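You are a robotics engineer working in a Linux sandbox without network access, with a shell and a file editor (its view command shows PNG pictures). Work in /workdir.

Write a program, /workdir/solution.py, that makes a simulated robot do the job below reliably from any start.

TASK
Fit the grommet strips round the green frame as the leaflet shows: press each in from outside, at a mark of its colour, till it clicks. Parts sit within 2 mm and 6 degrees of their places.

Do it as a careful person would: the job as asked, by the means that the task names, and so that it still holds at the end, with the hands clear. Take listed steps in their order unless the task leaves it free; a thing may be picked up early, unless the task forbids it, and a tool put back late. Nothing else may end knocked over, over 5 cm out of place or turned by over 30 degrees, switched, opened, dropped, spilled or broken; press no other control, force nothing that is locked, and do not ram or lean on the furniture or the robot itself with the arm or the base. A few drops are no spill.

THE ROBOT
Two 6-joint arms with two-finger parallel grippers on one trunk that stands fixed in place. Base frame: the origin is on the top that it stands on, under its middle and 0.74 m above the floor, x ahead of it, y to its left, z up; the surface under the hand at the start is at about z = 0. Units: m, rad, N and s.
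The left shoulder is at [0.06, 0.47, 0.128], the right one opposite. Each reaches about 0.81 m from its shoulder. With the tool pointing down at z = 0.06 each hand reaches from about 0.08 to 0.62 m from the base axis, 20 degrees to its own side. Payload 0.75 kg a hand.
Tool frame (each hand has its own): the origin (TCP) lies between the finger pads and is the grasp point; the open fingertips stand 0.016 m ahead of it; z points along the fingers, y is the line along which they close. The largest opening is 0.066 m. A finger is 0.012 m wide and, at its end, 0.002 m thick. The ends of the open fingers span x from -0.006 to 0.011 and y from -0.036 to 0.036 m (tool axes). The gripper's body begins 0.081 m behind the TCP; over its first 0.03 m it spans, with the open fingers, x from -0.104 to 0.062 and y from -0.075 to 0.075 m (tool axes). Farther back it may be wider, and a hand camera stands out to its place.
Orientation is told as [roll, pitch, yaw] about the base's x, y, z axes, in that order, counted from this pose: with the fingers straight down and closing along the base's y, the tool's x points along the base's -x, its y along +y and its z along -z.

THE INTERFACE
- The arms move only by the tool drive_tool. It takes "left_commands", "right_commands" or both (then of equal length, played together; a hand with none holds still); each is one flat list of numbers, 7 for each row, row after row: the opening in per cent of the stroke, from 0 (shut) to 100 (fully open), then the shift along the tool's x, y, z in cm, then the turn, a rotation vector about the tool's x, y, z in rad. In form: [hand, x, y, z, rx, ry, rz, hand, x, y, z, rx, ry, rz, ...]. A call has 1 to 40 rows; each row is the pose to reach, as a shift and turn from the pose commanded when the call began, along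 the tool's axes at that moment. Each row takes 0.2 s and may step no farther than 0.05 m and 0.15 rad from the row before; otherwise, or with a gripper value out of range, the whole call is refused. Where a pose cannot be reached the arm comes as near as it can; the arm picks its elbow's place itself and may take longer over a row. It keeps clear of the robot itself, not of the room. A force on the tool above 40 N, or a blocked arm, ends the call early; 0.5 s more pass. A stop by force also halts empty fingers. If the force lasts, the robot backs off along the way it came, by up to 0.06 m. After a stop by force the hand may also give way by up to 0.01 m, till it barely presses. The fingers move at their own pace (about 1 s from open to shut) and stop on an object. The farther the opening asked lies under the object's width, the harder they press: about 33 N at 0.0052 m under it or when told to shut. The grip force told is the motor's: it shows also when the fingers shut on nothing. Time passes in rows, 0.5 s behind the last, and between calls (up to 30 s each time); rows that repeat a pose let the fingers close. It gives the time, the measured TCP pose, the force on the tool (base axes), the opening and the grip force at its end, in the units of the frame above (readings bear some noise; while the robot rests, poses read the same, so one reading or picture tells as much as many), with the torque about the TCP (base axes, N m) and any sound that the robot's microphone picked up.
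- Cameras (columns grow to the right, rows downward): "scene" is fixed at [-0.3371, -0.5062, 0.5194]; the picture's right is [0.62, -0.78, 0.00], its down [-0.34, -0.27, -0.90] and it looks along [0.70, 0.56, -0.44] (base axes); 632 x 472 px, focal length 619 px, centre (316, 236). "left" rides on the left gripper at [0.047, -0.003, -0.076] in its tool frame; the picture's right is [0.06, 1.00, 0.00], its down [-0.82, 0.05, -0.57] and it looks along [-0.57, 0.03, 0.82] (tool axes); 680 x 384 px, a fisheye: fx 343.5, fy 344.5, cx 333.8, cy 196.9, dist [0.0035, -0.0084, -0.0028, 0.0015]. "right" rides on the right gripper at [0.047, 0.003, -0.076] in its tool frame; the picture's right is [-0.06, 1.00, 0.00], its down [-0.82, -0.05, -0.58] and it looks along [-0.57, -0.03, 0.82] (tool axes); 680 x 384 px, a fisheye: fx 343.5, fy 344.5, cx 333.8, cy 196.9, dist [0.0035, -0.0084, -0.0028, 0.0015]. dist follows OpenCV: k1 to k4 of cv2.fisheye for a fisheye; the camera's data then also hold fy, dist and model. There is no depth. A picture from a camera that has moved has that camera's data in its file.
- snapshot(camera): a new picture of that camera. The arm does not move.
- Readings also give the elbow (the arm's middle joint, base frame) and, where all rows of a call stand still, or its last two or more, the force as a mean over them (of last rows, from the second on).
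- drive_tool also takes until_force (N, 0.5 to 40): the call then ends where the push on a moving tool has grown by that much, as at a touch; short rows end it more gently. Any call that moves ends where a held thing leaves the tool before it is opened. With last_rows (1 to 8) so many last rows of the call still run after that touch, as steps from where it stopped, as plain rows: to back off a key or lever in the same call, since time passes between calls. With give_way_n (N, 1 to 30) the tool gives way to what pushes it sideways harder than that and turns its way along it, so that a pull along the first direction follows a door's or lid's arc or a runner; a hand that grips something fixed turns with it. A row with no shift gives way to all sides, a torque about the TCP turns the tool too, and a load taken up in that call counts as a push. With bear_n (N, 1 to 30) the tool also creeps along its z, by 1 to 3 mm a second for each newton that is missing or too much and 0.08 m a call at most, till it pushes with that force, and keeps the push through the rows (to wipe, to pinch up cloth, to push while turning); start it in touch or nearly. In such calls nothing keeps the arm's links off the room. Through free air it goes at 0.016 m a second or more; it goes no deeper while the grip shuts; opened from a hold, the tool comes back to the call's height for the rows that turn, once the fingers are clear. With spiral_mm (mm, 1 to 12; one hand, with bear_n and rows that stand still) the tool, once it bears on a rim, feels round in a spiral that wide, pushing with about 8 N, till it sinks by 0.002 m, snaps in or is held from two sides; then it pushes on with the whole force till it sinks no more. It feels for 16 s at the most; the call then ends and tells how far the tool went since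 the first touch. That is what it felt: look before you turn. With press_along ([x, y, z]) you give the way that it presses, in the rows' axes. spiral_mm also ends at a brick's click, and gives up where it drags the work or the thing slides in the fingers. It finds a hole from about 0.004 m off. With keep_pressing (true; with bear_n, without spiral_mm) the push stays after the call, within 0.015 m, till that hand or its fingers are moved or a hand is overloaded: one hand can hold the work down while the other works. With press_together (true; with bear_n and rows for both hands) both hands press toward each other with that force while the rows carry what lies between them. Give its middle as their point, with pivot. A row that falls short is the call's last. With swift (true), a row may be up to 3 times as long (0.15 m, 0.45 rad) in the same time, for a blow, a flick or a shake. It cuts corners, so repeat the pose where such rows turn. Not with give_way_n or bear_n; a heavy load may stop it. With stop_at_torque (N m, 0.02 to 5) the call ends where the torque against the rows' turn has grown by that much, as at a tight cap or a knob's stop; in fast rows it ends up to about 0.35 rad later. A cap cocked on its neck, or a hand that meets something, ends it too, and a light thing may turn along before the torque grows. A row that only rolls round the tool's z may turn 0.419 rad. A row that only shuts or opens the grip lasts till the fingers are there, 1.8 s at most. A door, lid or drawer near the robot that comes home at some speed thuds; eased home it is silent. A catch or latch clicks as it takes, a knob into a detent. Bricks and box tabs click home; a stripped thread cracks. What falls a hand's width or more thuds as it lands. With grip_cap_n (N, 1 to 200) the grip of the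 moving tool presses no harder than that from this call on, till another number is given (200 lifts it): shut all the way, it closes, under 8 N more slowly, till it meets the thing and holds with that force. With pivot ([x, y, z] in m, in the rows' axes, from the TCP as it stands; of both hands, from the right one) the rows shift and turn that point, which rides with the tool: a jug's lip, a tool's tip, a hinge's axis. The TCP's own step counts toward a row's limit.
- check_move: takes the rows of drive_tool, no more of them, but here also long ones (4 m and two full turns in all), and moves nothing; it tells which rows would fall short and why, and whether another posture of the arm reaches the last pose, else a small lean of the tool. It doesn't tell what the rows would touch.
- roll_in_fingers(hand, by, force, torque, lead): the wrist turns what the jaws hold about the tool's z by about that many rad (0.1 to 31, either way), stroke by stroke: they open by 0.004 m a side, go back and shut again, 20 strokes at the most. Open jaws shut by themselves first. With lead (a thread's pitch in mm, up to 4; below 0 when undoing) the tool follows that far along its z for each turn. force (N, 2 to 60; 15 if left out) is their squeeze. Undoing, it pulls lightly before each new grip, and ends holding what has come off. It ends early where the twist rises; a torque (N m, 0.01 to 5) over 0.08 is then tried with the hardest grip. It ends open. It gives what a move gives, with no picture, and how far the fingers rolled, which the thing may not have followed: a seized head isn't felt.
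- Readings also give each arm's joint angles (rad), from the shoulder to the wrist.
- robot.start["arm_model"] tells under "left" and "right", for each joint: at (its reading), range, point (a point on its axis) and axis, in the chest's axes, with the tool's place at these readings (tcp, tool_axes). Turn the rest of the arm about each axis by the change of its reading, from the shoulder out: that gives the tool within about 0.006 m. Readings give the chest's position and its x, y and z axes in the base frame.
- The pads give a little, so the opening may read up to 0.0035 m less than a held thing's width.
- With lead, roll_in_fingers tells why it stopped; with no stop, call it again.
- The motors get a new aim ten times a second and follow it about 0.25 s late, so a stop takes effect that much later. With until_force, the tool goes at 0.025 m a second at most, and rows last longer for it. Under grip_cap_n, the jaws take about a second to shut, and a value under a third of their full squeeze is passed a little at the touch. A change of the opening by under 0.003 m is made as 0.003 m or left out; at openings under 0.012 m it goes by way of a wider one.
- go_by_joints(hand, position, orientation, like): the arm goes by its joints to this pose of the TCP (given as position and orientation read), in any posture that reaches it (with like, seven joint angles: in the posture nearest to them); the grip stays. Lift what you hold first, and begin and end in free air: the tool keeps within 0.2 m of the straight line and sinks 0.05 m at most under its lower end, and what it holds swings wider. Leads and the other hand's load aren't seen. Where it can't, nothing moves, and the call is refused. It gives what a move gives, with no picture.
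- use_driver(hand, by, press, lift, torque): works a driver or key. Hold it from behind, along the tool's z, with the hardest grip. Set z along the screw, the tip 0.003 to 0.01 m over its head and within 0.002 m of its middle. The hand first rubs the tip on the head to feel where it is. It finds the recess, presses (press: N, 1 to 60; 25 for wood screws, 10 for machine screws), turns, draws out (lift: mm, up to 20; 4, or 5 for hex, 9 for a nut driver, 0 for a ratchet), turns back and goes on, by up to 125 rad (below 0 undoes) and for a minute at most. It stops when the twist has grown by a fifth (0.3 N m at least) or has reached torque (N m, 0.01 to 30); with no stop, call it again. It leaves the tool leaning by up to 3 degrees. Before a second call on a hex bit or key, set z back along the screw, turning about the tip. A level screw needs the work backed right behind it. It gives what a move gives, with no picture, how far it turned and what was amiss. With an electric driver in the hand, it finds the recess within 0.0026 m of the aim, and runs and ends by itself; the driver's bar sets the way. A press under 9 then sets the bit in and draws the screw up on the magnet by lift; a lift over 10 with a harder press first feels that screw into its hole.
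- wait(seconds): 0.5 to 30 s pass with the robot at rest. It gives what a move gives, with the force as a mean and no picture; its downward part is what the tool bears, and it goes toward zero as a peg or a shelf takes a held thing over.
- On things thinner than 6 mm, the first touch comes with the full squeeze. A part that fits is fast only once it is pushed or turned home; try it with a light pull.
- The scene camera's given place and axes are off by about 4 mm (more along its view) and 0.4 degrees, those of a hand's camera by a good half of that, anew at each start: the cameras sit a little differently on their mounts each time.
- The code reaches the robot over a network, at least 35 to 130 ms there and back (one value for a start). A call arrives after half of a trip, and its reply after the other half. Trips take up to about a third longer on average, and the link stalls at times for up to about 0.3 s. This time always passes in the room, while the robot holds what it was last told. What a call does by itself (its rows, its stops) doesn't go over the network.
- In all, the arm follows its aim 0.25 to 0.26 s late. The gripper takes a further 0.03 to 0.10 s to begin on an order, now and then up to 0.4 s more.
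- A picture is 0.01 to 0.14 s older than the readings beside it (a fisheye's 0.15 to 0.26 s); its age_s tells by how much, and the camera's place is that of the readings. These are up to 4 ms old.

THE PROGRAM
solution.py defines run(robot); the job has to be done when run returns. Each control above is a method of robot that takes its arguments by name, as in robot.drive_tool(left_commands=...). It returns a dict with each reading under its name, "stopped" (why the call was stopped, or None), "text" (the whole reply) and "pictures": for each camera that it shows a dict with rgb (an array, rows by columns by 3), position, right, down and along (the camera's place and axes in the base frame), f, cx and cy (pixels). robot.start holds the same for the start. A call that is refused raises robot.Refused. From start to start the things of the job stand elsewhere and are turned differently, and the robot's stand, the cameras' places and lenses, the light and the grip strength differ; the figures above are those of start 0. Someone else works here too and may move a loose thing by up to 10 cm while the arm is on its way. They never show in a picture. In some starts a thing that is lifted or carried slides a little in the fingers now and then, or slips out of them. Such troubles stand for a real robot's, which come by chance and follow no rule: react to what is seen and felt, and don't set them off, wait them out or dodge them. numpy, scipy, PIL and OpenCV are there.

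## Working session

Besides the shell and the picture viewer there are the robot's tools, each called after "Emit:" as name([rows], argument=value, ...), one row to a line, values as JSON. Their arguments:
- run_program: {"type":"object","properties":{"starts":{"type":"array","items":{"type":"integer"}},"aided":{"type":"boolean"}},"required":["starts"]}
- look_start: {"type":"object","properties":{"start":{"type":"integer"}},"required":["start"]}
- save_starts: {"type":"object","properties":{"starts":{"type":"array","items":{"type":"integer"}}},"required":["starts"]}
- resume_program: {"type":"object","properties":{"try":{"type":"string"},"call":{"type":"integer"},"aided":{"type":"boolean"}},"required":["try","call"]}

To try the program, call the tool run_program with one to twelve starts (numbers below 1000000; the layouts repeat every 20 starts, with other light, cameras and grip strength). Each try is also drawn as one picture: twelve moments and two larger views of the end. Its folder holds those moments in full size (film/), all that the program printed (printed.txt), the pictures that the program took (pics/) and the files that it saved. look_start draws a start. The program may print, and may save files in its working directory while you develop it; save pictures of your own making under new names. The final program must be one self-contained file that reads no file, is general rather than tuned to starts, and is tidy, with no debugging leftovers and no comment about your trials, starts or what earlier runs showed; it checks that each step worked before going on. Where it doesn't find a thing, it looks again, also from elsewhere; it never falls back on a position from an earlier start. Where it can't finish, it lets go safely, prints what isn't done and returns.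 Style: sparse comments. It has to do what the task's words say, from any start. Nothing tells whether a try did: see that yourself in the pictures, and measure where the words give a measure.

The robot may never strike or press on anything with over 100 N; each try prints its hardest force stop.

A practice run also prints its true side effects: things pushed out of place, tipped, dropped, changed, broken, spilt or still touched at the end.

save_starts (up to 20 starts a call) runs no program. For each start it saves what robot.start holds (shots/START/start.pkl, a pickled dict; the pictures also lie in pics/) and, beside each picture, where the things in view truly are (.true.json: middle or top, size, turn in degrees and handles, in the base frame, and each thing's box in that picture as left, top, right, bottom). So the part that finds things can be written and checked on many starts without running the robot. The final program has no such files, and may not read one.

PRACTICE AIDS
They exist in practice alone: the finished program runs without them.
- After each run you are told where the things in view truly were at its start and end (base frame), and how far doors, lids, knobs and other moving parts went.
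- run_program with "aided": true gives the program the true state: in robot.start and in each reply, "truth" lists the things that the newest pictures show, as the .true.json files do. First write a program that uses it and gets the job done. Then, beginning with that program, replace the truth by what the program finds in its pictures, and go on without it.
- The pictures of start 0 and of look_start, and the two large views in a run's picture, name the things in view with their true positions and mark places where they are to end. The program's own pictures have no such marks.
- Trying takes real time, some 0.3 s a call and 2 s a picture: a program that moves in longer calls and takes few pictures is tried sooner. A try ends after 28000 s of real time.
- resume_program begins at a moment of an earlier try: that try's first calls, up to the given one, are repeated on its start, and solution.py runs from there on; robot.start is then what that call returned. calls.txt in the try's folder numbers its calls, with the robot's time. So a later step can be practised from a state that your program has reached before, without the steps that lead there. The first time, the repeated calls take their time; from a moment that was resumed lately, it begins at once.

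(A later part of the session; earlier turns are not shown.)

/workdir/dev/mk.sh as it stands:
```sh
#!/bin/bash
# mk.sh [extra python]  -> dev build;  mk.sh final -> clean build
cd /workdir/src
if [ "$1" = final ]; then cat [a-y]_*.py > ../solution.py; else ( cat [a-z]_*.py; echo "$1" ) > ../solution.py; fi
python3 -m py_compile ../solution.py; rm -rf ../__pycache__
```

```bash
cd /workdir; cat src/e_job.py
```

```text
# ---------------------------------------------------------------- grips

def lattice(*axes):
    return np.array(list(itertools.product(*axes)), float)


# Points on the closed fingers, and on the gripper's rail, the block before it and the camera behind it.
FINGERS = np.array([(x, side * (2 + 0.45 * h), -h) for h in np.arange(0, 97, 8.0) for side in (1, -1)
                    for x in np.linspace(-5 - 0.37 * h, 5 + 0.21 * h, 4)])
BODY = np.vstack([lattice(np.linspace(-42, 36, 7), np.linspace(-75, 75, 13), (-97, -127)),
                  lattice(np.linspace(-107, -54, 5), np.linspace(-28, 28, 5), (-100, -150)),
                  lattice((35, 48, 61), (-20, -7, 7, 20), (-86, -115))])


def racket_distance(points):
    """Least distance of points, in the frame's axes, from its head, its shaft and the vise."""
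    x, y, z = points.T
    return min(RING.distance(points).min() - 5, np.where(y > 120, np.hypot(x, z) - 5, 99).min(),
               np.max([np.abs(x) - 50, np.abs(y - 220) - 40, z - 15], 0).min())


def grip_in_strip(kind, lean):
    """The fingertips on an upright strip's ends, so far back that they stay off the frame."""
    R = downward(0, lean)
    z = -2.6 + 2 * TIP_HALF_WIDTH * max(0.0, np.sin(-lean))
    at_top = SHAPE[kind].sag - 1.0 + 4.5 * max(0.0, lean + 0.15)
    corner = np.array([at_top - (HALF_HEIGHT - z) * np.tan(FRONT_SLOPE + lean), 0, z])
    return pose(corner + TIP_HALF_WIDTH * R[:, 0], R)


def attitude(strip):
    """Heading of the strip, and how far its pegs point below that."""
    ahead = unit(np.cross(strip[:3, 1], Z))
    return angle_about(Z, X, ahead), np.arctan2(-strip[2, 0], strip[:3, 0] @ ahead)


def both_ways_up(strip):
    return sorted((strip, strip @ pose(R=turned(0, 0, np.pi))), key=lambda T: abs(attitude(T)[1]))


def underside(strip, kind):
    return apply(strip, SHAPE[kind].corners)[:, 2].min()


def fingertip_corners(tip):
    return apply(tip, np.outer([-1, 1], X) * TIP_HALF_WIDTH)


def low_corner_at(point, R):
    """The hand's pose with the lower corner of its fingertips at the point."""
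    return pose(point + TIP_HALF_WIDTH * R[:, 0] * (1 if R[2, 0] > 0 else -1), R)


def grip_on(strip, kind, lean):
    """The hand's pose on a resting strip; the lean is counted from the strip's own upright."""
    floor = underside(strip, kind)
    if abs(attitude(strip)[1]) >= 0.7:
        middle = apply(strip, X * (SHAPE[kind].sag - THICKNESS / 2))
        return low_corner_at(np.r_[middle[:2], floor + 0.5], strip[:3, :3] @ downward(0, lean))
    tip = strip @ grip_in_strip(kind, lean)
    return shifted(tip, Z * max(0.0, floor + 2.0 - fingertip_corners(tip)[:, 2].min()))


def pinch_in_seat(kind, R, height):
    """The fingers astride frame and strip, with a corner between two pegs, whose tips stand out."""
    toward_high_corner = np.sign(R[1, 0]) * (1 if R[2, 0] > 0 else -1)
    return low_corner_at(np.array([1.2, -toward_high_corner * (1.3 + kind % 2 * PITCH / 2), height]), R)


def lean_of(held):
    """The hand's lean against a strip, from the strip's pose in the hand."""
    return np.arctan2(-held[2, 0], -held[2, 2])


def finger_lead(held, kind):
    """How far the fingers' front edges stand ahead of their best place on the strip."""
    lean = np.clip(lean_of(held), -1, 1)
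    return (inverse(held) - grip_in_strip(kind, lean))[:3, 3] @ turned(0, FRONT_SLOPE + lean) @ X


def well_held(held, kind, leeway=0.0):
    return (fingertip_corners(inverse(held))[:, 2].min() < 1.5 + leeway and lean_of(held) > -0.33 - 0.1 * leeway
            and abs(finger_lead(held, kind)) < 1.7 + leeway)


# ---------------------------------------------------------------- the job

class Strip:
    """A loose strip; the higher its rank, the surer it is there and the sooner it is taken."""

    def __init__(self, kind, where, rank):
        self.kind, self.pose, self.rank = kind, where, rank
        self.span = 2 * HALF_LENGTH[kind]

    def points(self):
        return apply(self.pose, SHAPE[self.kind].corners)


class Job:
    LEANS = (-0.15, -0.25, -0.05, 0.05, 0.15, 0.22, 0.29, 0.36, 0.43, 0.5, 0.57)
    NUDGES = ((0, 0.4), (0, 0.4), (0, 1.1), (0, -0.3), (0, 1.7), (0, -0.9), (0.7, 0.4), (-0.7, 0.4))

    # Depth aimed at, force and rise of each push, and the range of gaps at which it is made.
    PUSHES = ([(7, 5, rise, 7.2, 9.6) for rise in (0, 0.7, -0.7)] + [(0.5, 2, 0, -9, 7.2)]
              + [(1, 5, 0, 3, 7.2), (1, 5, -0.5, 4, 7.2), (1, 5, 0.5, 4, 7.2)])

    def __init__(self, robot):
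        self.belief = Belief()
        self.left, self.right = self.arms = [Arm(robot, side, self.belief) for side in ("left", "right")]
        self.loose, self.board, self.entered = [], [], []
        self.knows_frame = False
        self.leaflet_foot = 165.0  # how far it stands at least behind the frame's middle

    def use(self, arm):
        for other in self.arms:
            if other is not arm:
                other.park()

    def seat(self, k):
        return self.belief.frame() @ RING.seat(k)

    # Room round the hand.

    def room(self, tip, opening, fingers=True):
        """Distance from the frame and its jig, the table, the leaflet and the robot's stand."""
        spread_out = FINGERS + np.outer(np.sign(FINGERS[:, 1]), Y) * opening / 2
        body = apply(tip, BODY)
        world = np.vstack([body, apply(tip, spread_out)]) if fingers else body
        local = apply(inverse(self.belief.frame()), world)
        (x, y, _), height = local.T, world[:, 2]
        if ((np.abs(x) < 65) & (np.abs(y - 95) < 188) & (height < 9)).any():
            return -1.0
        return min(racket_distance(local), body[:, 2].min() - 15,
                   np.maximum(self.leaflet_foot + 0.45 * height - x, -300 - y).min(),
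                   (np.hypot(*world.T[:2]) - np.interp(height, (90, 105), (48, 24))).min())

    def can_descend(self, arm, tip, opening, margin=6):
        heights = np.arange(0, Arm.TRAVEL_HEIGHT - tip[2, 3], 16)
        return (all(arm.solve(shifted(tip, Z * h), margin / 75) is not None for h in heights[[0, -1]])
                and all(self.room(shifted(tip, Z * h), opening) > margin for h in heights))

    def crowded(self, strip, tip, opening):
        """Whether the fingers would meet another loose strip."""
        others = [other.points() for other in self.loose if other is not strip]
        x, y, z = apply(inverse(tip), np.vstack(others + [np.zeros((0, 3))])).T
        return ((np.abs(x) < 7 - 0.37 * z) & (np.abs(y) < opening / 2 + 5 - 0.45 * z)).any()

    # Looking.

    def look(self, arm, need_frame=False):
        """Takes a picture and learns from it what it shows of the frame and of a held strip."""
        picture, camera = arm.picture()
        if arm.load:
            self.see_held(arm, picture)
        if not self.see_frame(arm, picture, camera, need_frame) and need_frame:
            self.knows_frame = False
            raise Trouble("the frame is not seen where it was")
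        return picture, camera()

    def see_frame(self, arm, picture, camera, insist):
        def view(state):
            return inverse(camera(state)) @ self.belief.frame(state)

        guess = view(self.belief.state)
        hidden = np.zeros_like(picture.fingers)
        for kind, k in self.entered:
            picture.draw_strip(hidden, guess @ RING.seat(k) @ pose(-X), kind)
        if arm.load:
            picture.draw_strip(hidden, arm.tip_in_camera @ arm.held, arm.load.kind)
        hidden = cv2.dilate(hidden, np.ones((7, 7))) | picture.fingers
        if frame_edges(picture, hidden, guess, 2)[4].sum() < (10 if insist else 70):
            return False
        slope = self.belief.slope(view)
        for slack in (0, 4) if insist else (0,):
            fit = frame_fit(picture, hidden, guess, slope @ self.belief.loosened(slack) @ slope.T, slack > 0)
            if fit and (fit.share > 0.8 or slack or not insist):
                self.belief.loosen_frame(slack)
                self.belief.absorb(view, slope, fit)
                return True
        return False

    def see_held(self, arm, picture):
        view, guess = StripView(picture, arm.load.kind), arm.tip_in_camera @ arm.gripped
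        fit = view.fit(guess, spread(1.0, 0.5, 1.0, 0.015, 0.04, 0.015))
        if fit.share < 0.7:
            seeds = [guess @ pose(R=turned(0, pitch)) for pitch in np.arange(-0.6, 0.61, 0.15)]
            fits = view.search(seeds, 22, lambda T: spread(1.5, 0.5, 1.5, 0.015, 0.08, 0.015))
            slid = max(fits, key=lambda r: r[0] + 0.35 * r[1].share)[1]
            if slid.share > fit.share + 0.15:
                fit, arm.gripped = slid, inverse(arm.tip_in_camera) @ slid.pose
        if fit.share < 0.4:
            raise Trouble("the strip is not seen between the fingers")
        arm.held = inverse(arm.tip_in_camera) @ fit.pose

    def kept_its_place(self, arm):
        """Whether a strip whose pegs are out of sight still sits in the fingers as it did."""
        view = StripView(arm.picture()[0], arm.load.kind)
        points, _, _, offset, weight = view.edges(arm.tip_in_camera @ arm.held, 6)
        return np.average(np.abs(offset) < 4.5, weights=weight * ~view.shape.on_peg(points) + 1e-6) > 0.5

    def see_strips(self, picture, camera, kinds, least=SURE):
        found = []
        for kind in kinds:
            for place in strip_blobs(picture, camera, kind):
                if self.in_sight(camera[:3, 3], place):
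                    where, likeness = resting_strip(picture, camera, kind, place, np.arange(24) * np.pi / 12, 5)
                    if likeness > least and self.on_open_table(where[:3, 3]):
                        found.append(Strip(kind, where, likeness))
        return found

    def in_sight(self, eye, place, margin=3):
        return racket_distance(apply(inverse(self.belief.frame()), np.linspace(eye, place, 60))) > margin

    def on_open_table(self, place):
        x, y, _ = apply(inverse(self.belief.frame()), place)
        return x < 200 and np.hypot(*place[:2]) > 45 and not (abs(x) < 45 and 180 < y < 260)

    def note(self, strips):
        for strip in strips:
            self.loose = [other for other in self.loose if other.kind != strip.kind
                          or np.linalg.norm((other.pose - strip.pose)[:2, 3]) > 16] + [strip]

    def view_from(self, arm, x, y, z, yaw):
        self.use(arm)
        arm.travel(pose([x, y, z], downward(yaw)))

    def find_frame(self):
        views = [(self.left, 320, 110, 0), (self.left, 260, 200, -0.5), (self.right, 320, -90, 0.8),
                 (self.left, 400, 200, -0.5), (self.right, 340, -250, 0)]
        for arm, x, y, yaw in views:
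            arm.opening = STROKE
            self.view_from(arm, x, y, 235, yaw)
            picture, camera = arm.picture()
            frame = search_frame(picture, camera())
            if frame is not None:
                self.belief.place_frame(frame)
                self.knows_frame = self.see_frame(arm, picture, camera, True)
                if self.knows_frame:
                    return
        raise Trouble("the frame was not found")

    def learn_arm(self, arm, places):
        """Looks at the frame from over these places, so that the arm's errors become known."""
        self.use(arm)
        seen = 0
        for k, height in places:
            seat = self.seat(k)
            arm.travel(seat @ pose([-10, 0, height], downward(0, -0.15)))
            picture, camera = arm.picture()
            seen += self.see_frame(arm, picture, camera, False)
        if seen < 2 or not arm.knows_fingertips:
            raise Trouble(f"the {arm.side} camera does not make out the frame and the fingers")

    def survey(self, kinds, enough, least=SURE):
        """Looks the table over, view by view, until enough strips are known."""
        left, right = self.arms
        views = [(right, 250, -230, 0), (right, 370, -230, 0), (right, 190, -90, 0.3), (right, 350, -70, 0.3),
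                 (right, 300, -90, 1.6), (right, 190, -250, -0.5), (right, 330, -380, 0), (right, 470, -300, 0),
                 (left, 290, 110, -0.3), (left, 390, 130, -0.3), (left, 170, 120, -0.3), (left, 330, 230, -1.6),
                 (left, 220, 200, -1.6), (left, 400, 260, -0.8), (left, 220, 260, 0.3), (left, 330, 130, 1.2)]
        for arm, x, y, yaw in views:
            self.view_from(arm, x, y, 150, yaw)
            self.note(self.see_strips(*self.look(arm), kinds, least))
            if sum(strip.kind in kinds for strip in self.loose) >= enough:
                return

    # Planning.

    def insertion_fits(self, arm, held, k, spare):
        poses = [self.seat(k) @ pose([x, 0, z]) @ inverse(held) for x, z in ((-26, 26), (-26, 0), (0, 0))]
        return all(arm.solve(T, spare) is not None and self.room(T, 0, False) > 0 for T in poses)

    def ways_to_insert(self, kind, k):
        """Arms and leans that serve this place, the best first."""
        def cost(way):
            arm, lean = way
            bend = arm.reach(self.seat(k) @ grip_in_strip(kind, lean))[2] - arm.chain.straight
            return abs(lean + 0.15) + max(0, lean - 0.3) + max(0, 0.9 - bend) + 0.35 * (arm is self.left)

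        for spare in (0.12, 0.06):
            ways = [(arm, lean) for arm in self.arms for lean in self.LEANS
                    if self.insertion_fits(arm, inverse(grip_in_strip(kind, lean)), k, spare)]
            if ways:
                return sorted(ways, key=cost)
        raise Trouble("no arm reaches the place")

    def plan_grip(self, strip, ways):
        """An arm, the strip's way up and a lean to take it by its ends: one of the ways if it can be."""
        turns = [T for T in both_ways_up(strip.pose) if abs(attitude(T)[1]) < 2.1]
        direct = [(arm, turns[0], lean) for arm, lean in ways if abs(lean + attitude(turns[0])[1]) < 0.7]
        others = [(arm, T, lean - attitude(T)[1]) for arm in self.arms[::-1] for T in turns
                  for lean in np.arange(-0.75, 0.56, 0.1)]
        for arm, T, lean in direct + sorted(others, key=lambda other: abs(other[2] + 0.15)):
            tip = grip_on(T, strip.kind, lean)
            if self.can_descend(arm, tip, strip.span + 14) and not self.crowded(strip, tip, strip.span + 14):
                return arm, T, lean
        return None

    def plan_rescue(self, strip):
        """The arm, pose and opening with the most room to take the strip anyhow, along the fingers."""
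        points = strip.points()
        middle = np.r_[(points.max(0) + points.min(0))[:2] / 2, points[:, 2].min() + 1.5]
        options = []
        for yaw, lean in itertools.product(np.arange(16) * np.pi / 8, (0, -0.3, 0.3, -0.55, 0.55, -0.75, 0.7)):
            R = downward(yaw, lean)
            tip = shifted(low_corner_at(middle, R), -R[:, 0] * [1, 1, 0] * 2.5 * np.sign(R[2, 0] - 1e-9))
            opening = np.ptp(points @ R[:, 1]) + 14
            room = min(self.room(tip @ pose(-Z * back), opening) for back in range(0, 71, 14))
            merit = min(room, 10) - 3 * abs(lean) - 6 * self.crowded(strip, tip, opening) - opening / 20
< truncated lines 310-323 >
...lder).T[:2])) for arm in self.arms], 0)
        return [spots[i] for i in np.argsort(-free) if free[i] > 12]

    def plan_relay(self, arm, ways):
        """A pose on the bare table where this arm can leave its strip and the inserting arm take it."""
        kind, opening = arm.load.kind, arm.load.span + 14
        pitch = np.clip(lean_of(arm.held), -0.62, 0.5) - lean_of(arm.held)
        choices = []
        for spot, yaw in itertools.product(self.free_spots(), sorted(np.arange(-6, 6) * np.pi / 6, key=abs)):
            down = pose(spot, turned(yaw, pitch))
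            choices.append((shifted(down, -Z * underside(down, kind)), pose(spot + Z * HALF_HEIGHT, turned(yaw))))
        demands = [*itertools.product((14, 9), ways[:3]), *itertools.product((7,), ways + [(arm, -0.15)])]
        for margin, (taker, lean) in demands:
            for down, upright in choices:
                if (self.can_descend(taker, grip_on(upright, kind, lean), opening, margin)
                        and self.can_descend(arm, down @ inverse(arm.held), opening, margin)):
                    return down, upright
        raise Trouble("there is no free spot to put the strip down")

    def plan_pinch(self, kind, k):
        ways = [(abs(abs(lean) - 0.4) + 0.06 * (lean > 0) + 0.25 * arm.parked, arm, yaw, lean) for arm in self.arms
                for yaw in (np.pi / 2, -np.pi / 2) for lean in np.arange(-0.5, 0.51, 0.1)]
        for _, arm, yaw, lean in sorted(ways, key=lambda way: way[0]):
            poses = [self.seat(k) @ pinch_in_seat(kind, downward(yaw, lean), z) for z in (-2, 26)]
            if all(arm.solve(T, 0.1) is not None and self.room(T, 0, False) > 5 for T in poses):
                return arm, downward(yaw, lean), 3.4 - 4.5 * abs(lean)
        raise Trouble("no arm reaches over the strip")

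    # Handling.

    def spot_again(self, arm, strip):
        """The strip's pose from a new picture, or None if it does not lie about as expected."""
        headings = attitude(strip.pose)[0] + np.array([-0.15, 0, 0.15])
        where, likeness = resting_strip(*self.look(arm), strip.kind, strip.pose[:3, 3], headings, 42)
        return where if likeness > 0.47 else None

    def search_round(self, arm, kind, place):
        """Looks down on the table round a place where a strip has gone missing."""
        known = [strip.pose[:2, 3] for strip in self.loose if strip.kind == kind]
        for yaw, back in ((0, 0), (0, 70), (0, -70), (1.5, 0), (-1.5, 0)):
            heading = yaw + angle_about(Z, X, place - arm.chain.shoulder)
            self.view_from(arm, *(place - turned(heading) @ X * (20 + back))[:2], 135, heading)
            found = [strip for strip in self.see_strips(*self.look(arm), [kind])
                     if np.linalg.norm(strip.pose[:2, 3] - place[:2]) < 150
                     and all(np.linalg.norm(strip.pose[:2, 3] - other) > 16 for other in known)]
            self.note(found)
            for strip in found:
                strip.rank += 0.5
            if found:
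                return

    def pick(self, strip, ways):
        """Takes the strip by its ends, unless it turns out to lie otherwise than planned."""
        plan = self.plan_grip(strip, ways) if strip.rank > SURE else None
        if plan is None:
            return self.rescue(strip)
        arm, strip.pose, lean = plan
        self.use(arm)

        def grip(up):
            return shifted(grip_on(strip.pose, strip.kind, lean), Z * up)

        arm.opening = strip.span + 14
        arm.travel(grip(30))
        approach = Approach(arm, grip(15), grip(0))
        approach.come(grip(18))
        planned = strip.pose
        for _ in range(3):
            where = self.spot_again(arm, strip)
            if where is None:
                self.loose.remove(strip)
                return self.search_round(arm, strip.kind, strip.pose[:3, 3])
            strip.pose = where
            if np.linalg.norm(to_vector(inverse(planned) @ where) / [14, 14, 14, 0.25, 0.25, 0.25]) > 1:
                return
            near = approach.miss(grip(15)) < 5
            approach.settle(grip(15), 1.0)
            if near:
                break
        approach.land(grip(0))
        arm.grip(0)
        self.loose.remove(strip)
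        if not arm.grips(strip):
            arm.grip(strip.span + 14)
            return self.search_round(arm, strip.kind, strip.pose[:3, 3])
        held = inverse(arm.tip()) @ strip.pose
        arm.load = strip
        arm.held = arm.gripped = pose(held[:3, 3] * [1, 0, 1], downward(0, lean_of(held)).T)
        arm.lift(strip.pose[2, 3] + 25)
        self.look(arm)

    def rescue(self, strip):
        """Takes a strip that lies awkwardly anyhow, and moves it to the bare table."""
        self.loose.remove(strip)
        arm, tip, opening = self.plan_rescue(strip)
        floor = underside(strip.pose, strip.kind)
        self.use(arm)
        arm.opening = opening
        arm.travel(tip @ pose(-Z * 70))
        arm.follow([arm.near(tip @ pose(-Z * back)) for back in (50, 32)])
        approach = Approach(arm, tip @ pose(-Z * 18), tip)
        approach.settle(tip @ pose(-Z * 20), 1.5)
        where, place = self.spot_again(arm, strip), strip.pose[:3, 3]
        moved = np.zeros(3) if where is None else where[:3, 3] - place
        eye = (arm.tip() @ inverse(arm.tip_in_camera))[:3, 3]
        gone = where is None and strip.rank > SURE and self.in_sight(eye, place, 10)
        if not gone and np.linalg.norm(moved) < 14:
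            tip = shifted(tip, moved)
            approach.settle(tip @ pose(-Z * 18), 1.5)
            approach.advance(tip)
            arm.grip(0)
        arm.follow([arm.near(tip @ pose(-Z * back)) for back in (20, 35, 50, 70)], step=12.0)
        if 1.5 < arm.width() < opening - 4:
            place, tip = self.plan_drop(arm, np.arcsin(tip[2, 0]), tip[2, 3] - floor - moved[2])
            arm.travel(shifted(tip, Z * 25))
            approach = Approach(arm, shifted(tip, Z * 12), tip)
            approach.come(shifted(tip, Z * 16))
            approach.advance(tip)
        arm.grip(opening)
        self.search_round(arm, strip.kind, place)

    def plan_drop(self, arm, lean, height):
        for spot, yaw in itertools.product(self.free_spots(), sorted(np.arange(-6, 6) * np.pi / 6, key=abs)):
            tip = pose(spot + Z * height, downward(yaw, lean))
            if self.can_descend(arm, tip, 50):
                return spot, tip
        raise Trouble("there is no free spot to put the strip down")

    def put_down(self, arm, ways):
        strip = arm.load
        down, upright = self.plan_relay(arm, ways)
        arm.travel(shifted(down @ inverse(arm.held), Z * 28))
        with contextlib.suppress(Trouble):
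            self.look(arm)
        tip = down @ inverse(arm.held)
        approach = Approach(arm, shifted(tip, Z * 12), tip)
        approach.come(shifted(tip, Z * 18))
        approach.advance(shifted(tip, Z * -2.0))
        arm.load, strip.pose, strip.rank = None, upright, 2.0
        self.note([strip])
        arm.grip(strip.span + 14)
        arm.lift(40)

    def fetch(self, kind, k):
        """Gets a strip into a hand, held so that it can go in at the place; gives that arm."""
        ways = self.ways_to_insert(kind, k)
        for _ in range(10):
            arm = next((arm for arm in self.arms if arm.load), None)
            if arm is None:
                for least in (SURE, DOUBTFUL):
                    if not any(strip.kind == kind for strip in self.loose):
                        self.survey([kind], 1, least)
                strips = [strip for strip in self.loose if strip.kind == kind]
                if not strips:
                    raise Missing(f"no loose {COLOUR[kind]} strip was found")
                self.pick(max(strips, key=lambda strip: strip.rank), ways)
            elif arm.load.kind == kind and well_held(arm.held, kind) and self.insertion_fits(arm, arm.held, k, 0.04):
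                return arm
            else:
                self.put_down(arm, ways)
        raise Trouble("the strip could not be taken in a good grip")

    def insert(self, arm, k):
        """Slides the pegs into their holes and lets go."""
        kind = arm.load.kind
        pegs = SHAPE[kind].tips.mean(0)

        def in_line():
            return (self.seat(k) @ inverse(arm.held))[:3, :3]

        def hand(x, y=0.0, z=0.0):
            return pose(apply(self.seat(k), pegs + [x, y, z]) - axes @ apply(arm.held, pegs), axes)

        self.left.clicked = self.right.clicked = False
        axes, eye = in_line(), inverse(arm.tip_in_camera @ arm.held)[:3, 3]
        arm.travel(hand(22 + 34 * eye[0] / eye[2], 0, 34))
        self.look(arm, True)
        axes = in_line()
        arm.follow([arm.near(hand(-24, 0, 32)), arm.reach(hand(-26))])
        approach = Approach(arm, hand(-13), hand(-2))
        approach.come(hand(-18))
        pushes_in = 0
        for nudge in self.NUDGES:
            for _ in range(4):
                aimed = hand(-13, *nudge)
                approach.come(aimed)
                self.look(arm, True)
                if not well_held(arm.held, kind, 1.0):
                    raise Trouble("the strip has slid in the fingers")
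                tips = apply(arm.held, SHAPE[kind].tips)
                if (np.abs(rotation_vector(axes.T @ in_line())) > [0.015, 0.04, 0.025]).any():
                    axes = in_line()
                elif approach.miss(hand(-13, *nudge), tips) < 1.0 and approach.miss(aimed, tips) < 1.2:
                    break
            entered = self.push_in(approach, lambda x: hand(x, *nudge)) < 4
            pushes_in += entered
            if entered and (pushes_in > 3 or self.kept_its_place(arm)):
                opening, arm.load = arm.load.span + 18, None
                self.entered.append((kind, k))
                arm.grip(opening)
                here, out = arm.tip(), -self.seat(k)[:3, 0]
                arm.follow([arm.near(shifted(here, 3 * out + Z * up)) for up in (10, 24)], approach.trim, step=8.0)
                return
            approach.come(hand(-16))
        raise Trouble("the pegs did not find their holes")

    def push_in(self, approach, hand):
        """Pushes lightly, so as not to shift the jig, and gives the gap that is left."""
        gap = approach.advance(hand(-6)) + 6
        for depth, force, rise, narrowest, widest in self.PUSHES:
            if narrowest < gap < widest and approach.miss(hand(-gap)) < 2.5:
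                gap = approach.press(hand(-depth), force, rise) + depth
        approach.press(hand(-gap), 0)
        self.belief.loosen_frame(0.4)
        return gap if approach.miss(hand(-gap)) < 2.5 else np.inf

    def press_home(self, kind, k):
        """Squeezes the strip against the frame from outside until it clicks."""
        arm, R, height = self.plan_pinch(kind, k)
        self.use(arm)

        def hand(z):
            return self.seat(k) @ pinch_in_seat(kind, R, z)

        arm.opening, empty = 32, 0
        arm.travel(hand(26), FRAME_HEIGHT + 30 if np.hypot(*(arm.tip() - hand(0))[:2, 3]) < 45 else Arm.TRAVEL_HEIGHT)
        for _ in range(6):
            if self.left.clicked or self.right.clicked:
                return
            approach = Approach(arm, hand(14), hand(0))
            approach.come(hand(17))
            self.look(arm, True)
            approach.settle(hand(15), 1.0)
            approach.land(hand(height))
            arm.grip(0)
            width = arm.width()
            arm.grip(32)
            self.belief.loosen_frame(0.7)
            arm.lift(FRAME_HEIGHT + 24)
            # A wide grip has borne on the pegs' tips, a narrow one has slipped off or found no strip.
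            height += 0.8 if width > 12 else -1.5
            empty += width < 9.3
            if empty == 2 and not arm.clicked:
                self.entered.remove((kind, k))
                self.search_round(arm, kind, self.seat(k)[:3, 3])
                raise Trouble("the strip has fallen out of its holes")
        if not arm.clicked:
            raise Trouble("the strip did not click")

    def clear_hands(self, ways):
        """Backs off, puts down what is held, and looks for a strip that has left the fingers."""
        for arm in self.arms:
            here = arm.tip()
            local = apply(inverse(self.belief.frame()), here[None, :3, 3])
            if RING.distance(local)[0] < 22 and arm.load:
                arm.follow([arm.near(shifted(here, -(here @ arm.held)[:3, 0] * 16))], step=6.0)
            elif not arm.load and arm.opening == 0:
                arm.grip(max(arm.width() + 12, 32))
            if local[0, 2] < -20 and racket_distance(local * [1, 1, 0]) < 30:
                arm.follow([arm.near(here @ pose(-Z * back)) for back in (20, 45, 70)], step=12.0)
            arm.lift(Arm.TRAVEL_HEIGHT)
            if arm.load:
                arm.grip(0)
                if arm.width() > 1.5:
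                    self.put_down(arm, ways)
                else:
                    kind, arm.load, arm.opening = arm.load.kind, None, STROKE
                    self.search_round(arm, kind, here[:3, 3])

    def fit_strip(self, kind, k):
        for _ in range(8):
            try:
                if not self.knows_frame:
                    self.find_frame()
                if (kind, k) not in self.entered:
                    self.insert(self.fetch(kind, k), k)
                self.press_home(kind, k)
                return True
            except Trouble as trouble:
                print(f"The {COLOUR[kind]} strip for hole {k}: {trouble}.")
                if isinstance(trouble, Missing):
                    return False
            for _ in range(3):
                with contextlib.suppress(Trouble):
                    self.clear_hands(self.ways_to_insert(kind, k))
                    break
        return False

    def prepare(self):
        self.find_frame()
        self.learn_arm(self.left, ((-17.5, 110), (-23, 60), (-4, 60), (12.5, 60)))
        self.learn_arm(self.right, ((-29, 110), (35, 60), (-23, 60)))
        self.survey(list(COLOUR), len(RING.mark_arcs))
        self.board = [strip.pose[:3, 3] for strip in self.loose]
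        for place in self.board:
            self.leaflet_foot = max(self.leaflet_foot, apply(inverse(self.belief.frame()), place)[0] + 35)

    def finish(self):
        with contextlib.suppress(Trouble):
            self.clear_hands([])
        for arm in self.arms:
            with contextlib.suppress(Trouble):
                arm.park()


def run(robot):
    job, done = Job(robot), []
    for _ in range(3):
        try:
            job.prepare()
        except Trouble as trouble:
            print(f"Getting ready: {trouble}.")
        else:
            done = [place for place in PLACES if job.fit_strip(*place)]
            break
    job.finish()
    for kind, k in PLACES:
        if (kind, k) not in done:
            print(f"Not done: the {COLOUR[kind]} strip at hole {k}.")
```

```bash
cd /workdir; dev/mk.sh ""; sed -n 305,326p src/e_job.py; cat src/d_arm.py
```

```text
            R = downward(yaw, lean)
            tip = shifted(low_corner_at(middle, R), -R[:, 0] * [1, 1, 0] * 2.5 * np.sign(R[2, 0] - 1e-9))
            opening = np.ptp(points @ R[:, 1]) + 14
            room = min(self.room(tip @ pose(-Z * back), opening) for back in range(0, 71, 14))
            merit = min(room, 10) - 3 * abs(lean) - 6 * self.crowded(strip, tip, opening) - opening / 20
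            options += [(merit, arm, tip, opening) for arm in self.arms if room > 0]
        for _, arm, tip, opening in sorted(options, key=lambda option: -option[0]):
            if arm.solve(tip, 0.08) is not None and self.can_descend(arm, tip @ pose(-Z * 70), opening, 3):
                return arm, tip, opening
        raise Trouble("the strip lies where no hand can take it")

    def free_spots(self):
        """Places on the bare table that both arms reach, the roomiest first."""
        spots = np.array([(x, y, 0.0) for x in range(110, 470, 18) for y in range(-160, 160, 18)])
        local = apply(inverse(self.belief.frame()), spots)
        taken = np.array(self.board + [strip.pose[:3, 3] for strip in self.loose] + [np.zeros(3)])
        free = np.min([np.hypot(*local.T[:2]) - 120, np.hypot(*spots.T[:2]) - 110, 100 - local[:, 0],
                       np.linalg.norm(spots[:, None] - taken, axis=2).min(1) - 35]
                      + [2 * (600 - np.hypot(*(spots - arm.chain.shoulder).T[:2])) for arm in self.arms], 0)
        return [spots[i] for i in np.argsort(-free) if free[i] > 12]

    def plan_relay(self, arm, ways):
# ---------------------------------------------------------------- the arms

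class Belief:
    """Kalman filter on where the frame is and on how each arm differs from its readings."""

    OFFSET, LOCAL, SAG, MOUNT = slice(0, 6), slice(6, 12), slice(12, 14), slice(14, 17)
    LOCAL_SIGMA = np.array([1.2, 1.5, 2.0, 4.0, 4.0, 4.0]) * 1e-3
    FRAME = slice(34, 37)

    def __init__(self):
        arm = np.r_[0.015, 0.02, 0.025, 0.045, 0.045, 0.045, self.LOCAL_SIGMA, 0.002, 0.002, 1.5, 1.5, 2.5]
        self.state = np.zeros(37)
        self.covariance = spread(*arm, *arm, 0, 0, 0)

    def frame(self, state=None):
        x, y, yaw = (self.state if state is None else state)[self.FRAME]
        return pose([x, y, FRAME_HEIGHT], turned(yaw))

    def place_frame(self, T):
        self.state[self.FRAME] = T[0, 3], T[1, 3], angle_about(Z, X, T[:3, 0])
        self.covariance[self.FRAME] = self.covariance[:, self.FRAME] = 0
        self.loosen_frame(30)

    def loosened(self, mm):
        return self.covariance + linalg.block_diag(np.zeros((34, 34)), spread(mm, mm, mm / 250))

    def loosen_frame(self, mm):
        self.covariance = self.loosened(mm)

    def forget_local(self, first, moved):
        """The part of an arm's error that the model leaves out fades as the arm moves on."""
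        keep = 0.97 * np.exp(-np.linalg.norm(moved * [4, 4, 3, 1, 1, 0.7]))
        rows = np.arange(first + self.LOCAL.start, first + self.LOCAL.stop)
        self.state[rows] *= keep
        self.covariance[rows] *= keep
        self.covariance[:, rows] *= keep
        self.covariance[rows, rows] += (1 - keep ** 2) * self.LOCAL_SIGMA ** 2

    def slope(self, view):
        back = inverse(view(self.state))
        return np.array([to_vector(back @ view(self.state + d)) / 1e-4 for d in np.eye(37) * 1e-4]).T

    def absorb(self, view, slope, fit):
        cross = self.covariance @ slope.T
        prior = slope @ cross
        for _ in range(3):
            self.state = self.state + cross @ np.linalg.solve(prior, to_vector(inverse(view(self.state)) @ fit.pose))
        self.covariance -= cross @ np.linalg.solve(np.eye(6) + fit.information @ prior, fit.information) @ cross.T
        self.covariance = (self.covariance + self.covariance.T) / 2


class Arm:
    """One arm. Goals are true poses of the point midway between the fingertips, in tool axes."""

    TRAVEL_HEIGHT = FRAME_HEIGHT + 45
    TIP = pose([3, 0, 16])
    STIFFNESS = np.array([75, 280, 220, 75, 100, 20]) * 1e3  # of the joints, in N mm for each rad

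    def __init__(self, robot, side, belief):
        self.robot, self.side, self.belief = robot, side, belief
        self.first = 0 if side == "left" else 17
        self.chain = Chain(robot.start, side)
        self.reply = robot.start
        self.aim = self.read_tool()
        self.opening = STROKE
        picture = Picture(robot.start["pictures"][side])
        self.read_mount = inverse(self.aim) @ picture.read_pose
        self.tip_in_camera = inverse(self.read_mount) @ self.TIP
        self.knows_fingertips = False
        self.find_fingertips(picture)
        self.last_looked = self.joints()
        self.droop = np.zeros(2)  # of shoulder and elbow, for each N m
        self.load, self.gripped, self.held = None, None, None
        self.parked = False
        self.clicked = False

    def read_tool(self):
        roll, pitch, yaw = self.reply[self.side + "_orientation"]
        return pose(np.array(self.reply[self.side + "_position"]) * 1000, downward(yaw, pitch, roll))

    def joints(self):
        return self.chain.inverse(self.read_tool())

    def width(self):
        return self.reply[self.side + "_gripper_width"] * 1000

    def errors(self, moments, state=None):
        """What has to be added to the joints' readings, and the fingertips' pose on the tool."""
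        own = (self.belief.state if state is None else state)[self.first:self.first + 17]
        change = own[Belief.OFFSET] + own[Belief.LOCAL]
        change[1:3] += own[Belief.SAG] * (moments - [7.0, 3.8])
        return change, shifted(self.TIP, own[Belief.MOUNT])

    def tip(self, q=None, moments=None, state=None):
        q = self.joints() if q is None else q
        change, tip = self.errors(self.chain.moments(q) if moments is None else moments, state)
        return self.chain.forward(q + change) @ tip

    def readings_for(self, goal):
        true = self.chain.inverse(goal @ inverse(self.errors(np.zeros(2))[1]))
        q = true - self.errors(self.chain.moments(true))[0]
        return wrap(true - self.errors(self.chain.moments(q))[0]), true[2]

    def solve(self, goal, spare=0.0):
        """Joint readings that put the fingertips at the goal, or None if no angle is left to spare."""
        q, elbow = self.readings_for(goal)
        to_stops = min((q - self.chain.limits[:, 0]).min(), (self.chain.limits[:, 1] - q).min()) - 0.03
        to_straight = min(q[2], elbow + 0.08) - self.chain.straight - 0.26
        return q if min(2 * to_stops, to_straight, 1.57 - abs(q[3]), q[4] - 0.18) > spare else None

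    def reach(self, goal):
        q = self.solve(goal)
        if q is None:
            raise Trouble(f"the {self.side} arm cannot reach its goal")
        return q

    def near(self, goal, leeway=8):
        """For a point on the way, which may move toward the shoulder."""
        inward = unit((self.chain.shoulder - goal[:3, 3]) * [1, 1, 0])
        for distance in np.arange(0, leeway + 1, 4):
            q = self.solve(shifted(goal, inward * distance))
            if q is not None:
                return q
        q = np.clip(self.readings_for(goal)[0], *(self.chain.limits + [0.03, -0.03]).T)
        q[2] = max(q[2], self.chain.straight + 0.2)
        return q

    def play(self, q):
        """How far each joint trails its command for friction."""
        return np.array([4.0, 1.7 * self.chain.moments(q)[0], 5.0, 2.0, 1.2, 4.0]) * 1e-3

    def drive(self, aims, step=30.0, hold=1):
        """Commands the joints through these aims, with at most `step` to a row."""
        q, poses = self.chain.inverse(self.aim), []
        for aim in aims:
            aim = aim + np.r_[0, self.droop * self.chain.moments(aim), 0, 0, 0]
            move = to_vector(inverse(self.chain.forward(q)) @ self.chain.forward(aim))
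            rows = int(max(np.linalg.norm(move[:3]) / step, np.linalg.norm(move[3:]) / 0.125,
                           np.abs(aim - q).max() / 0.125)) + 1
            poses += [self.chain.forward(q + (aim - q) * (i + 1) / rows) for i in range(rows)]
            q = aim
        self.parked = False
        self.send(poses + poses[-1:] * hold)

    def send(self, poses):
        while poses:
            rows = []
            while poses and len(rows) < 7 * 40:
                move = to_vector(inverse(self.aim) @ poses[0])
                if np.linalg.norm(move[3:]) > 2.6:
                    break
                rows += [self.opening / STROKE * 100, *move[:3] / 10, *move[3:]]
                last = poses.pop(0)
            try:
                self.reply = self.robot.drive_tool(**{self.side + "_commands": [float(v) for v in rows]})
            except self.robot.Refused as refusal:
                raise Trouble(f"a move was refused ({refusal})") from refusal
            self.aim = self.read_tool() if "out of reach" in self.reply["text"] else last
            self.clicked |= any(word in str(self.reply.get("heard")) for word in ("snap", "click"))
            if self.reply["stopped"]:
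                self.aim = self.read_tool()
                raise Trouble(self.reply["stopped"])

    def grip(self, opening):
        self.opening = opening
        self.send([self.aim] * 5)

    def grips(self, strip):
        """Whether the opening fits the strip's length; the pads give a little."""
        return abs(self.width() + 1 - strip.span) < 2.5

    def follow(self, path, trim=0.0, step=30.0):
        """Moves the joints through the path, taking up their play at every turn."""
        q, sides, aims = self.joints(), np.zeros(6), []
        for goal in path:
            ahead = np.where(np.abs(goal - q) > 1e-3, np.sign(goal - q), sides)
            if (ahead != sides).any():
                aims.append(q + ahead * self.play(q) + trim)
            aims.append(goal + ahead * self.play(goal) + trim)
            q, sides = goal, ahead
        self.drive(aims, step)

    def vertical(self, T, heights):
        """Joint path over the pose; above the frame it may give way toward the shoulder."""
        return [self.near(shifted(T, Z * (z - T[2, 3])), 200 if z > FRAME_HEIGHT + 30 else 8) for z in heights]

    def lift(self, height):
        here = self.tip()
        if here[2, 3] < height - 3:
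            self.follow(self.vertical(here, steps(here[2, 3], height)))

    def travel(self, goal, height=TRAVEL_HEIGHT):
        """Up, across and down."""
        here = self.tip()
        start, end = max(height, here[2, 3]), max(height, goal[2, 3])
        up = self.vertical(here, steps(here[2, 3], start))
        down = self.vertical(goal, np.r_[end, steps(end, goal[2, 3])])
        a, b = self.tip(up[-1])[:3, 3], self.tip(down[0])[:3, 3]
        across = []
        for part in steps(0, 1, 1 / (1 + max(np.linalg.norm(b - a) / 60, np.abs(down[0] - up[-1]).max() / 0.5)))[:-1]:
            q = up[-1] + (down[0] - up[-1]) * part
            straight = self.solve(pose(a + (b - a) * part, self.tip(q)[:3, :3]))
            across.append(straight if straight is not None and np.abs(straight - q).max() < 0.8 else q)
        self.follow(up + across + down)
        self.droop += 0.3 * np.clip((down[-1] - self.joints())[1:3], -0.03, 0.03) / (self.chain.moments(down[-1]) + 1)

    def park(self):
        if not self.parked:
            inward = -np.sign(self.chain.shoulder[1])
            self.travel(pose(self.chain.shoulder * [1, 1, 0] + [230, 150 * inward, 190], downward(0.3 * inward)))
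            self.parked = True

    def picture(self):
        """A new picture, and the camera's true pose as a function of the belief's state."""
        picture = Picture(self.robot.snapshot(camera=self.side)["pictures"][self.side])
        if not self.knows_fingertips and self.opening == STROKE:
            self.find_fingertips(picture)
        picture.mask_fingers(self.tip_in_camera, self.width())
        q = self.chain.inverse(picture.read_pose @ inverse(self.read_mount))
        self.belief.forget_local(self.first, q - self.last_looked)
        self.last_looked, moments = q, self.chain.moments(q)
        return picture, lambda state=None: self.tip(q, moments, state) @ inverse(self.tip_in_camera)

    def find_fingertips(self, picture):
        fit = Fit(picture, self.tip_in_camera, spread(3, 3, 3, 0.005, 0.005, 0.005),
                  lambda T, reach: finger_edges(picture, T, reach), (22, 12, 6, 3, 2))
        if fit.share > 0.8:
            self.tip_in_camera, self.knows_fingertips = fit.pose, True


def steps(start, end, size=25.0):
    return np.linspace(start, end, int(abs(end - start) / size) + 2)[1:]


class Approach:
    """Keeps the joints on one side of their play along a short way, and learns how far they fall short."""

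    def __init__(self, arm, start, end):
        self.arm, self.way = arm, unit((end - start)[:3, 3])
        q = arm.reach(end)
        run = (q - arm.near(start)) * 10 / np.linalg.norm((end - start)[:3, 3])
        self.sides = np.where(run < 0, -1.0, 1.0)
        self.run = self.sides * np.maximum(np.abs(run), arm.play(q) + 0.003)
        self.trim, self.passes = np.zeros(6), 0

    def learn(self, q, gain):
        self.trim = self.trim + gain * np.clip(q - self.arm.joints(), -0.03, 0.03)

    def come(self, goal):
        """Backs off and comes to the goal again."""
        q = self.arm.reach(goal)
        self.arm.follow([q - self.run, q], self.trim, step=6.0)
        self.learn(q, (1.0, 0.7, 0.45, 0.35)[min(self.passes, 3)])
        self.passes += 1

    def miss(self, goal, points=np.zeros((1, 3))):
        """How far these points of the hand are off the line of approach; along it counts a quarter."""
        off = apply(self.arm.tip(), points) - apply(goal, points)
        return np.linalg.norm(off - 0.75 * np.outer(off @ self.way, self.way), axis=1).max()

    def settle(self, goal, tolerance):
        for _ in range(4):
            if self.passes and self.miss(goal) < tolerance:
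                break
            self.come(goal)

    def advance(self, goal):
        """Goes on to the goal; gives the distance that is left."""
        q = self.arm.reach(goal)
        self.arm.drive([q + self.sides * self.arm.play(q) + self.trim], step=4.0)
        return (goal - self.arm.tip())[:3, 3] @ self.way

    def press(self, goal, force, rise=0.0):
        """Leans on toward the goal with this force along the way, and works up or down by `rise`."""
        arm, raised = self.arm, shifted(goal, Z * rise)
        q = arm.reach(raised)
        sides = np.sign(q - arm.reach(shifted(goal, -self.way * 0.7))) if rise else self.sides
        bent = arm.chain.levers(q, goal[:3, 3]) @ self.way * force / arm.STIFFNESS
        arm.drive([q + sides * arm.play(q) + self.trim + bent], step=4.0, hold=2)
        return (goal - arm.tip())[:3, 3] @ self.way

    def land(self, goal):
        """Goes on to the goal, and comes again while the fingertips are off it."""
        self.advance(goal)
        self.learn(self.arm.reach(goal), 0.5)
        for _ in range(4):
            if (np.abs(apply(inverse(goal), self.arm.tip()[:3, 3])) < [0.9, 2.0, 1.1]).all():
                return
            self.come(goal)
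```

Emit:
run_program(starts=[2,3,7,13])

```text
start 2: the program ran to its end; ended at 1572 s after 718 calls; force stops 0; side effects: none; picture: runs/038_start2/film.png
truly, at the start (base frame, m): frame jig middle [0.34, 0.309, 0.049], turned -90.0 degrees; short grommet strip middle [0.258, -0.313, 0.013], turned -90.0 degrees; short grommet strip middle [0.258, -0.251, 0.013], turned -90.0 degrees; medium grommet strip middle [0.316, -0.313, 0.013], turned -90.0 degrees; medium grommet strip middle [0.316, -0.251, 0.013], turned -90.0 degrees; long grommet strip middle [0.373, -0.302, 0.013], turned -90.0 degrees; long grommet strip middle [0.373, -0.22, 0.013], turned -90.0 degrees; long grommet strip middle [0.373, -0.138, 0.013], turned -90.0 degrees; long grommet strip middle [0.418, -0.302, 0.013], turned -90.0 degrees; long grommet strip middle [0.418, -0.22, 0.013], turned -90.0 degrees; long grommet strip middle [0.418, -0.138, 0.013], turned -90.0 degrees; medium grommet strip middle [0.316, -0.189, 0.013], turned -90.0 degrees; medium grommet strip middle [0.316, -0.127, 0.013], turned -90.0 degrees; short grommet strip middle [0.258, -0.189, 0.013], turned -90.0 degrees; short grommet strip middle [0.258, -0.127, 0.013], turned -90.0 degrees; grommet strip board middle [0.325, -0.22, 0.006], turned -90.0 degrees
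truly, at the end (base frame, m): frame jig middle [0.34, 0.309, 0.049], turned -90.0 degrees; short grommet strip middle [0.303, 0.212, 0.085], turned -159.0 degrees; short grommet strip middle [0.271, 0.192, 0.085], turned -137.0 degrees; medium grommet strip middle [0.246, 0.157, 0.085], turned -115.0 degrees; medium grommet strip middle [0.235, 0.112, 0.085], turned -95.0 degrees; long grommet strip middle [0.368, -0.019, 0.085], turned 15.0 degrees; long grommet strip middle [0.416, 0.01, 0.085], turned 48.0 degrees; long grommet strip middle [0.264, 0.01, 0.085], turned -48.0 degrees; long grommet strip middle [0.441, 0.06, 0.085], turned 76.0 degrees; long grommet strip middle [0.312, -0.019, 0.085], turned -15.0 degrees; long grommet strip middle [0.239, 0.06, 0.085], turned -76.0 degrees; medium grommet strip middle [0.445, 0.112, 0.085], turned 95.0 degrees; medium grommet strip middle [0.434, 0.157, 0.085], turned 115.0 degrees; short grommet strip middle [0.377, 0.212, 0.085], turned 160.0 degrees; grommet strip board middle [0.325, -0.22, 0.006], turned -90.0 degrees; red towel middle [0.288, -0.698, 0.023], its own corners [[0.374, -0.681, 0.003], [0.332, -0.752, 0.003], [0.347, -0.774, 0.013], [0.167, -0.596, 0.011]], 23% lying open
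calls 718 sim 1571.8 real 637 cpu 33 done 14 troubles 0

start 3: the program ran to its end; ended at 1736 s after 837 calls; force stops 0; side effects: none; picture: runs/038_start3/film.png
truly, at the start (base frame, m): frame jig middle [0.29, 0.309, 0.049], turned -90.0 degrees; short grommet strip middle [0.233, -0.313, 0.013], turned -83.0 degrees; short grommet strip middle [0.225, -0.251, 0.013], turned -83.0 degrees; medium grommet strip middle [0.291, -0.306, 0.013], turned -83.0 degrees; medium grommet strip middle [0.283, -0.244, 0.013], turned -83.0 degrees; long grommet strip middle [0.346, -0.288, 0.013], turned -83.0 degrees; long grommet strip middle [0.336, -0.206, 0.013], turned -83.0 degrees; long grommet strip middle [0.326, -0.125, 0.013], turned -83.0 degrees; long grommet strip middle [0.391, -0.282, 0.013], turned -83.0 degrees; long grommet strip middle [0.381, -0.201, 0.013], turned -83.0 degrees; long grommet strip middle [0.371, -0.12, 0.013], turned -83.0 degrees; medium grommet strip middle [0.276, -0.182, 0.013], turned -83.0 degrees; medium grommet strip middle [0.268, -0.121, 0.013], turned -83.0 degrees; short grommet strip middle [0.218, -0.189, 0.013], turned -83.0 degrees; short grommet strip middle [0.211, -0.128, 0.013], turned -83.0 degrees; grommet strip board middle [0.288, -0.212, 0.006], turned -83.0 degrees
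truly, at the end (base frame, m): frame jig middle [0.29, 0.308, 0.049], turned -90.0 degrees; short grommet strip middle [0.252, 0.212, 0.085], turned -160.0 degrees; short grommet strip middle [0.22, 0.192, 0.085], turned -137.0 degrees; medium grommet strip middle [0.195, 0.158, 0.085], turned -115.0 degrees; medium grommet strip middle [0.383, 0.156, 0.085], turned 114.0 degrees; long grommet strip middle [0.187, 0.06, 0.085], turned -76.0 degrees; long grommet strip middle [0.39, 0.059, 0.085], turned 76.0 degrees; long grommet strip middle [0.363, 0.009, 0.085], turned 48.0 degrees; long grommet strip middle [0.26, -0.019, 0.085], turned -15.0 degrees; long grommet strip middle [0.316, -0.02, 0.085], turned 15.0 degrees; long grommet strip middle [0.212, 0.01, 0.085], turned -49.0 degrees; medium grommet strip middle [0.183, 0.112, 0.085], turned -95.0 degrees; medium grommet strip middle [0.394, 0.111, 0.085], turned 94.0 degrees; short grommet strip middle [0.326, 0.211, 0.085], turned 159.0 degrees; grommet strip board middle [0.289, -0.212, 0.006], turned -83.0 degrees; grommet leaflet middle [0.569, 0.045, 0.133], turned -90.0 degrees
The black strip for hole 29: the pegs did not find their holes.
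calls 837 sim 1736.2 real 757 cpu 44 done 14 troubles 1

start 7: the program ran to its end; ended at 1372 s after 631 calls; force stops 0; side effects: none; picture: runs/038_start7/film.png
truly, at the start (base frame, m): frame jig middle [0.275, 0.276, 0.049], turned -97.0 degrees; short grommet strip middle [0.208, -0.313, 0.013], turned -90.0 degrees; short grommet strip middle [0.208, -0.251, 0.013], turned -90.0 degrees; medium grommet strip middle [0.266, -0.313, 0.013], turned -90.0 degrees; medium grommet strip middle [0.266, -0.251, 0.013], turned -90.0 degrees; long grommet strip middle [0.323, -0.302, 0.013], turned -90.0 degrees; long grommet strip middle [0.323, -0.22, 0.013], turned -90.0 degrees; long grommet strip middle [0.323, -0.138, 0.013], turned -90.0 degrees; long grommet strip middle [0.368, -0.302, 0.013], turned -90.0 degrees; long grommet strip middle [0.368, -0.22, 0.013], turned -90.0 degrees; long grommet strip middle [0.368, -0.138, 0.013], turned -90.0 degrees; medium grommet strip middle [0.266, -0.189, 0.013], turned -90.0 degrees; medium grommet strip middle [0.266, -0.127, 0.013], turned -90.0 degrees; short grommet strip middle [0.208, -0.189, 0.013], turned -90.0 degrees; short grommet strip middle [0.208, -0.127, 0.013], turned -90.0 degrees; grommet leaflet middle [0.556, 0.069, 0.133], turned -91.0 degrees
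truly, at the end (base frame, m): frame jig middle [0.274, 0.276, 0.049], turned -98.0 degrees; short grommet strip middle [0.19, 0.169, 0.085], turned -145.0 degrees; short grommet strip middle [0.225, 0.184, 0.085], turned -167.0 degrees; medium grommet strip middle [0.161, 0.138, 0.085], turned -122.0 degrees; medium grommet strip middle [0.144, 0.094, 0.085], turned -102.0 degrees; long grommet strip middle [0.259, -0.053, 0.085], turned 7.0 degrees; long grommet strip middle [0.342, 0.016, 0.085], turned 68.0 degrees; long grommet strip middle [0.141, 0.042, 0.085], turned -84.0 degrees; long grommet strip middle [0.16, -0.01, 0.085], turned -56.0 degrees; long grommet strip middle [0.31, -0.03, 0.085], turned 41.0 degrees; long grommet strip middle [0.203, -0.046, 0.085], turned -22.0 degrees; medium grommet strip middle [0.347, 0.113, 0.085], turned 107.0 degrees; medium grommet strip middle [0.353, 0.066, 0.085], turned 87.0 degrees; short grommet strip middle [0.298, 0.175, 0.085], turned 152.0 degrees; short grommet strip middle [0.328, 0.151, 0.085], turned 130.0 degrees; grommet strip board middle [0.275, -0.22, 0.006], turned -90.0 degrees
calls 631 sim 1372.4 real 581 cpu 33 done 14 troubles 0

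start 13: the program ran to its end; ended at 1416 s after 659 calls; force stops 0; side effects: none; picture: runs/038_start13/film.png
truly, at the start (base frame, m): frame jig middle [0.34, 0.259, 0.049], turned -90.0 degrees; short grommet strip middle [0.258, -0.363, 0.013], turned -90.0 degrees; short grommet strip middle [0.258, -0.301, 0.013], turned -90.0 degrees; medium grommet strip middle [0.316, -0.363, 0.013], turned -90.0 degrees; medium grommet strip middle [0.316, -0.301, 0.013], turned -90.0 degrees; long grommet strip middle [0.373, -0.352, 0.013], turned -90.0 degrees; long grommet strip middle [0.373, -0.27, 0.013], turned -90.0 degrees; long grommet strip middle [0.373, -0.188, 0.013], turned -90.0 degrees; long grommet strip middle [0.418, -0.352, 0.013], turned -90.0 degrees; long grommet strip middle [0.418, -0.27, 0.013], turned -90.0 degrees; long grommet strip middle [0.418, -0.188, 0.013], turned -90.0 degrees; medium grommet strip middle [0.316, -0.239, 0.013], turned -90.0 degrees; medium grommet strip middle [0.316, -0.177, 0.013], turned -90.0 degrees; short grommet strip middle [0.258, -0.239, 0.013], turned -90.0 degrees; short grommet strip middle [0.258, -0.177, 0.013], turned -90.0 degrees; grommet strip board middle [0.325, -0.27, 0.006], turned -90.0 degrees
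truly, at the end (base frame, m): frame jig middle [0.34, 0.259, 0.049], turned -90.0 degrees; short grommet strip middle [0.303, 0.162, 0.085], turned -159.0 degrees; short grommet strip middle [0.271, 0.142, 0.085], turned -137.0 degrees; medium grommet strip middle [0.246, 0.107, 0.085], turned -115.0 degrees; medium grommet strip middle [0.235, 0.062, 0.085], turned -95.0 degrees; long grommet strip middle [0.441, 0.01, 0.085], turned 76.0 degrees; long grommet strip middle [0.368, -0.069, 0.085], turned 15.0 degrees; long grommet strip middle [0.416, -0.04, 0.085], turned 48.0 degrees; long grommet strip middle [0.239, 0.01, 0.085], turned -76.0 degrees; long grommet strip middle [0.264, -0.04, 0.085], turned -48.0 degrees; long grommet strip middle [0.312, -0.069, 0.085], turned -15.0 degrees; medium grommet strip middle [0.445, 0.062, 0.085], turned 95.0 degrees; medium grommet strip middle [0.434, 0.107, 0.085], turned 115.0 degrees; short grommet strip middle [0.377, 0.162, 0.085], turned 160.0 degrees; grommet strip board middle [0.325, -0.27, 0.006], turned -90.0 degrees
calls 659 sim 1416.1 real 603 cpu 32 done 14 troubles 0
```

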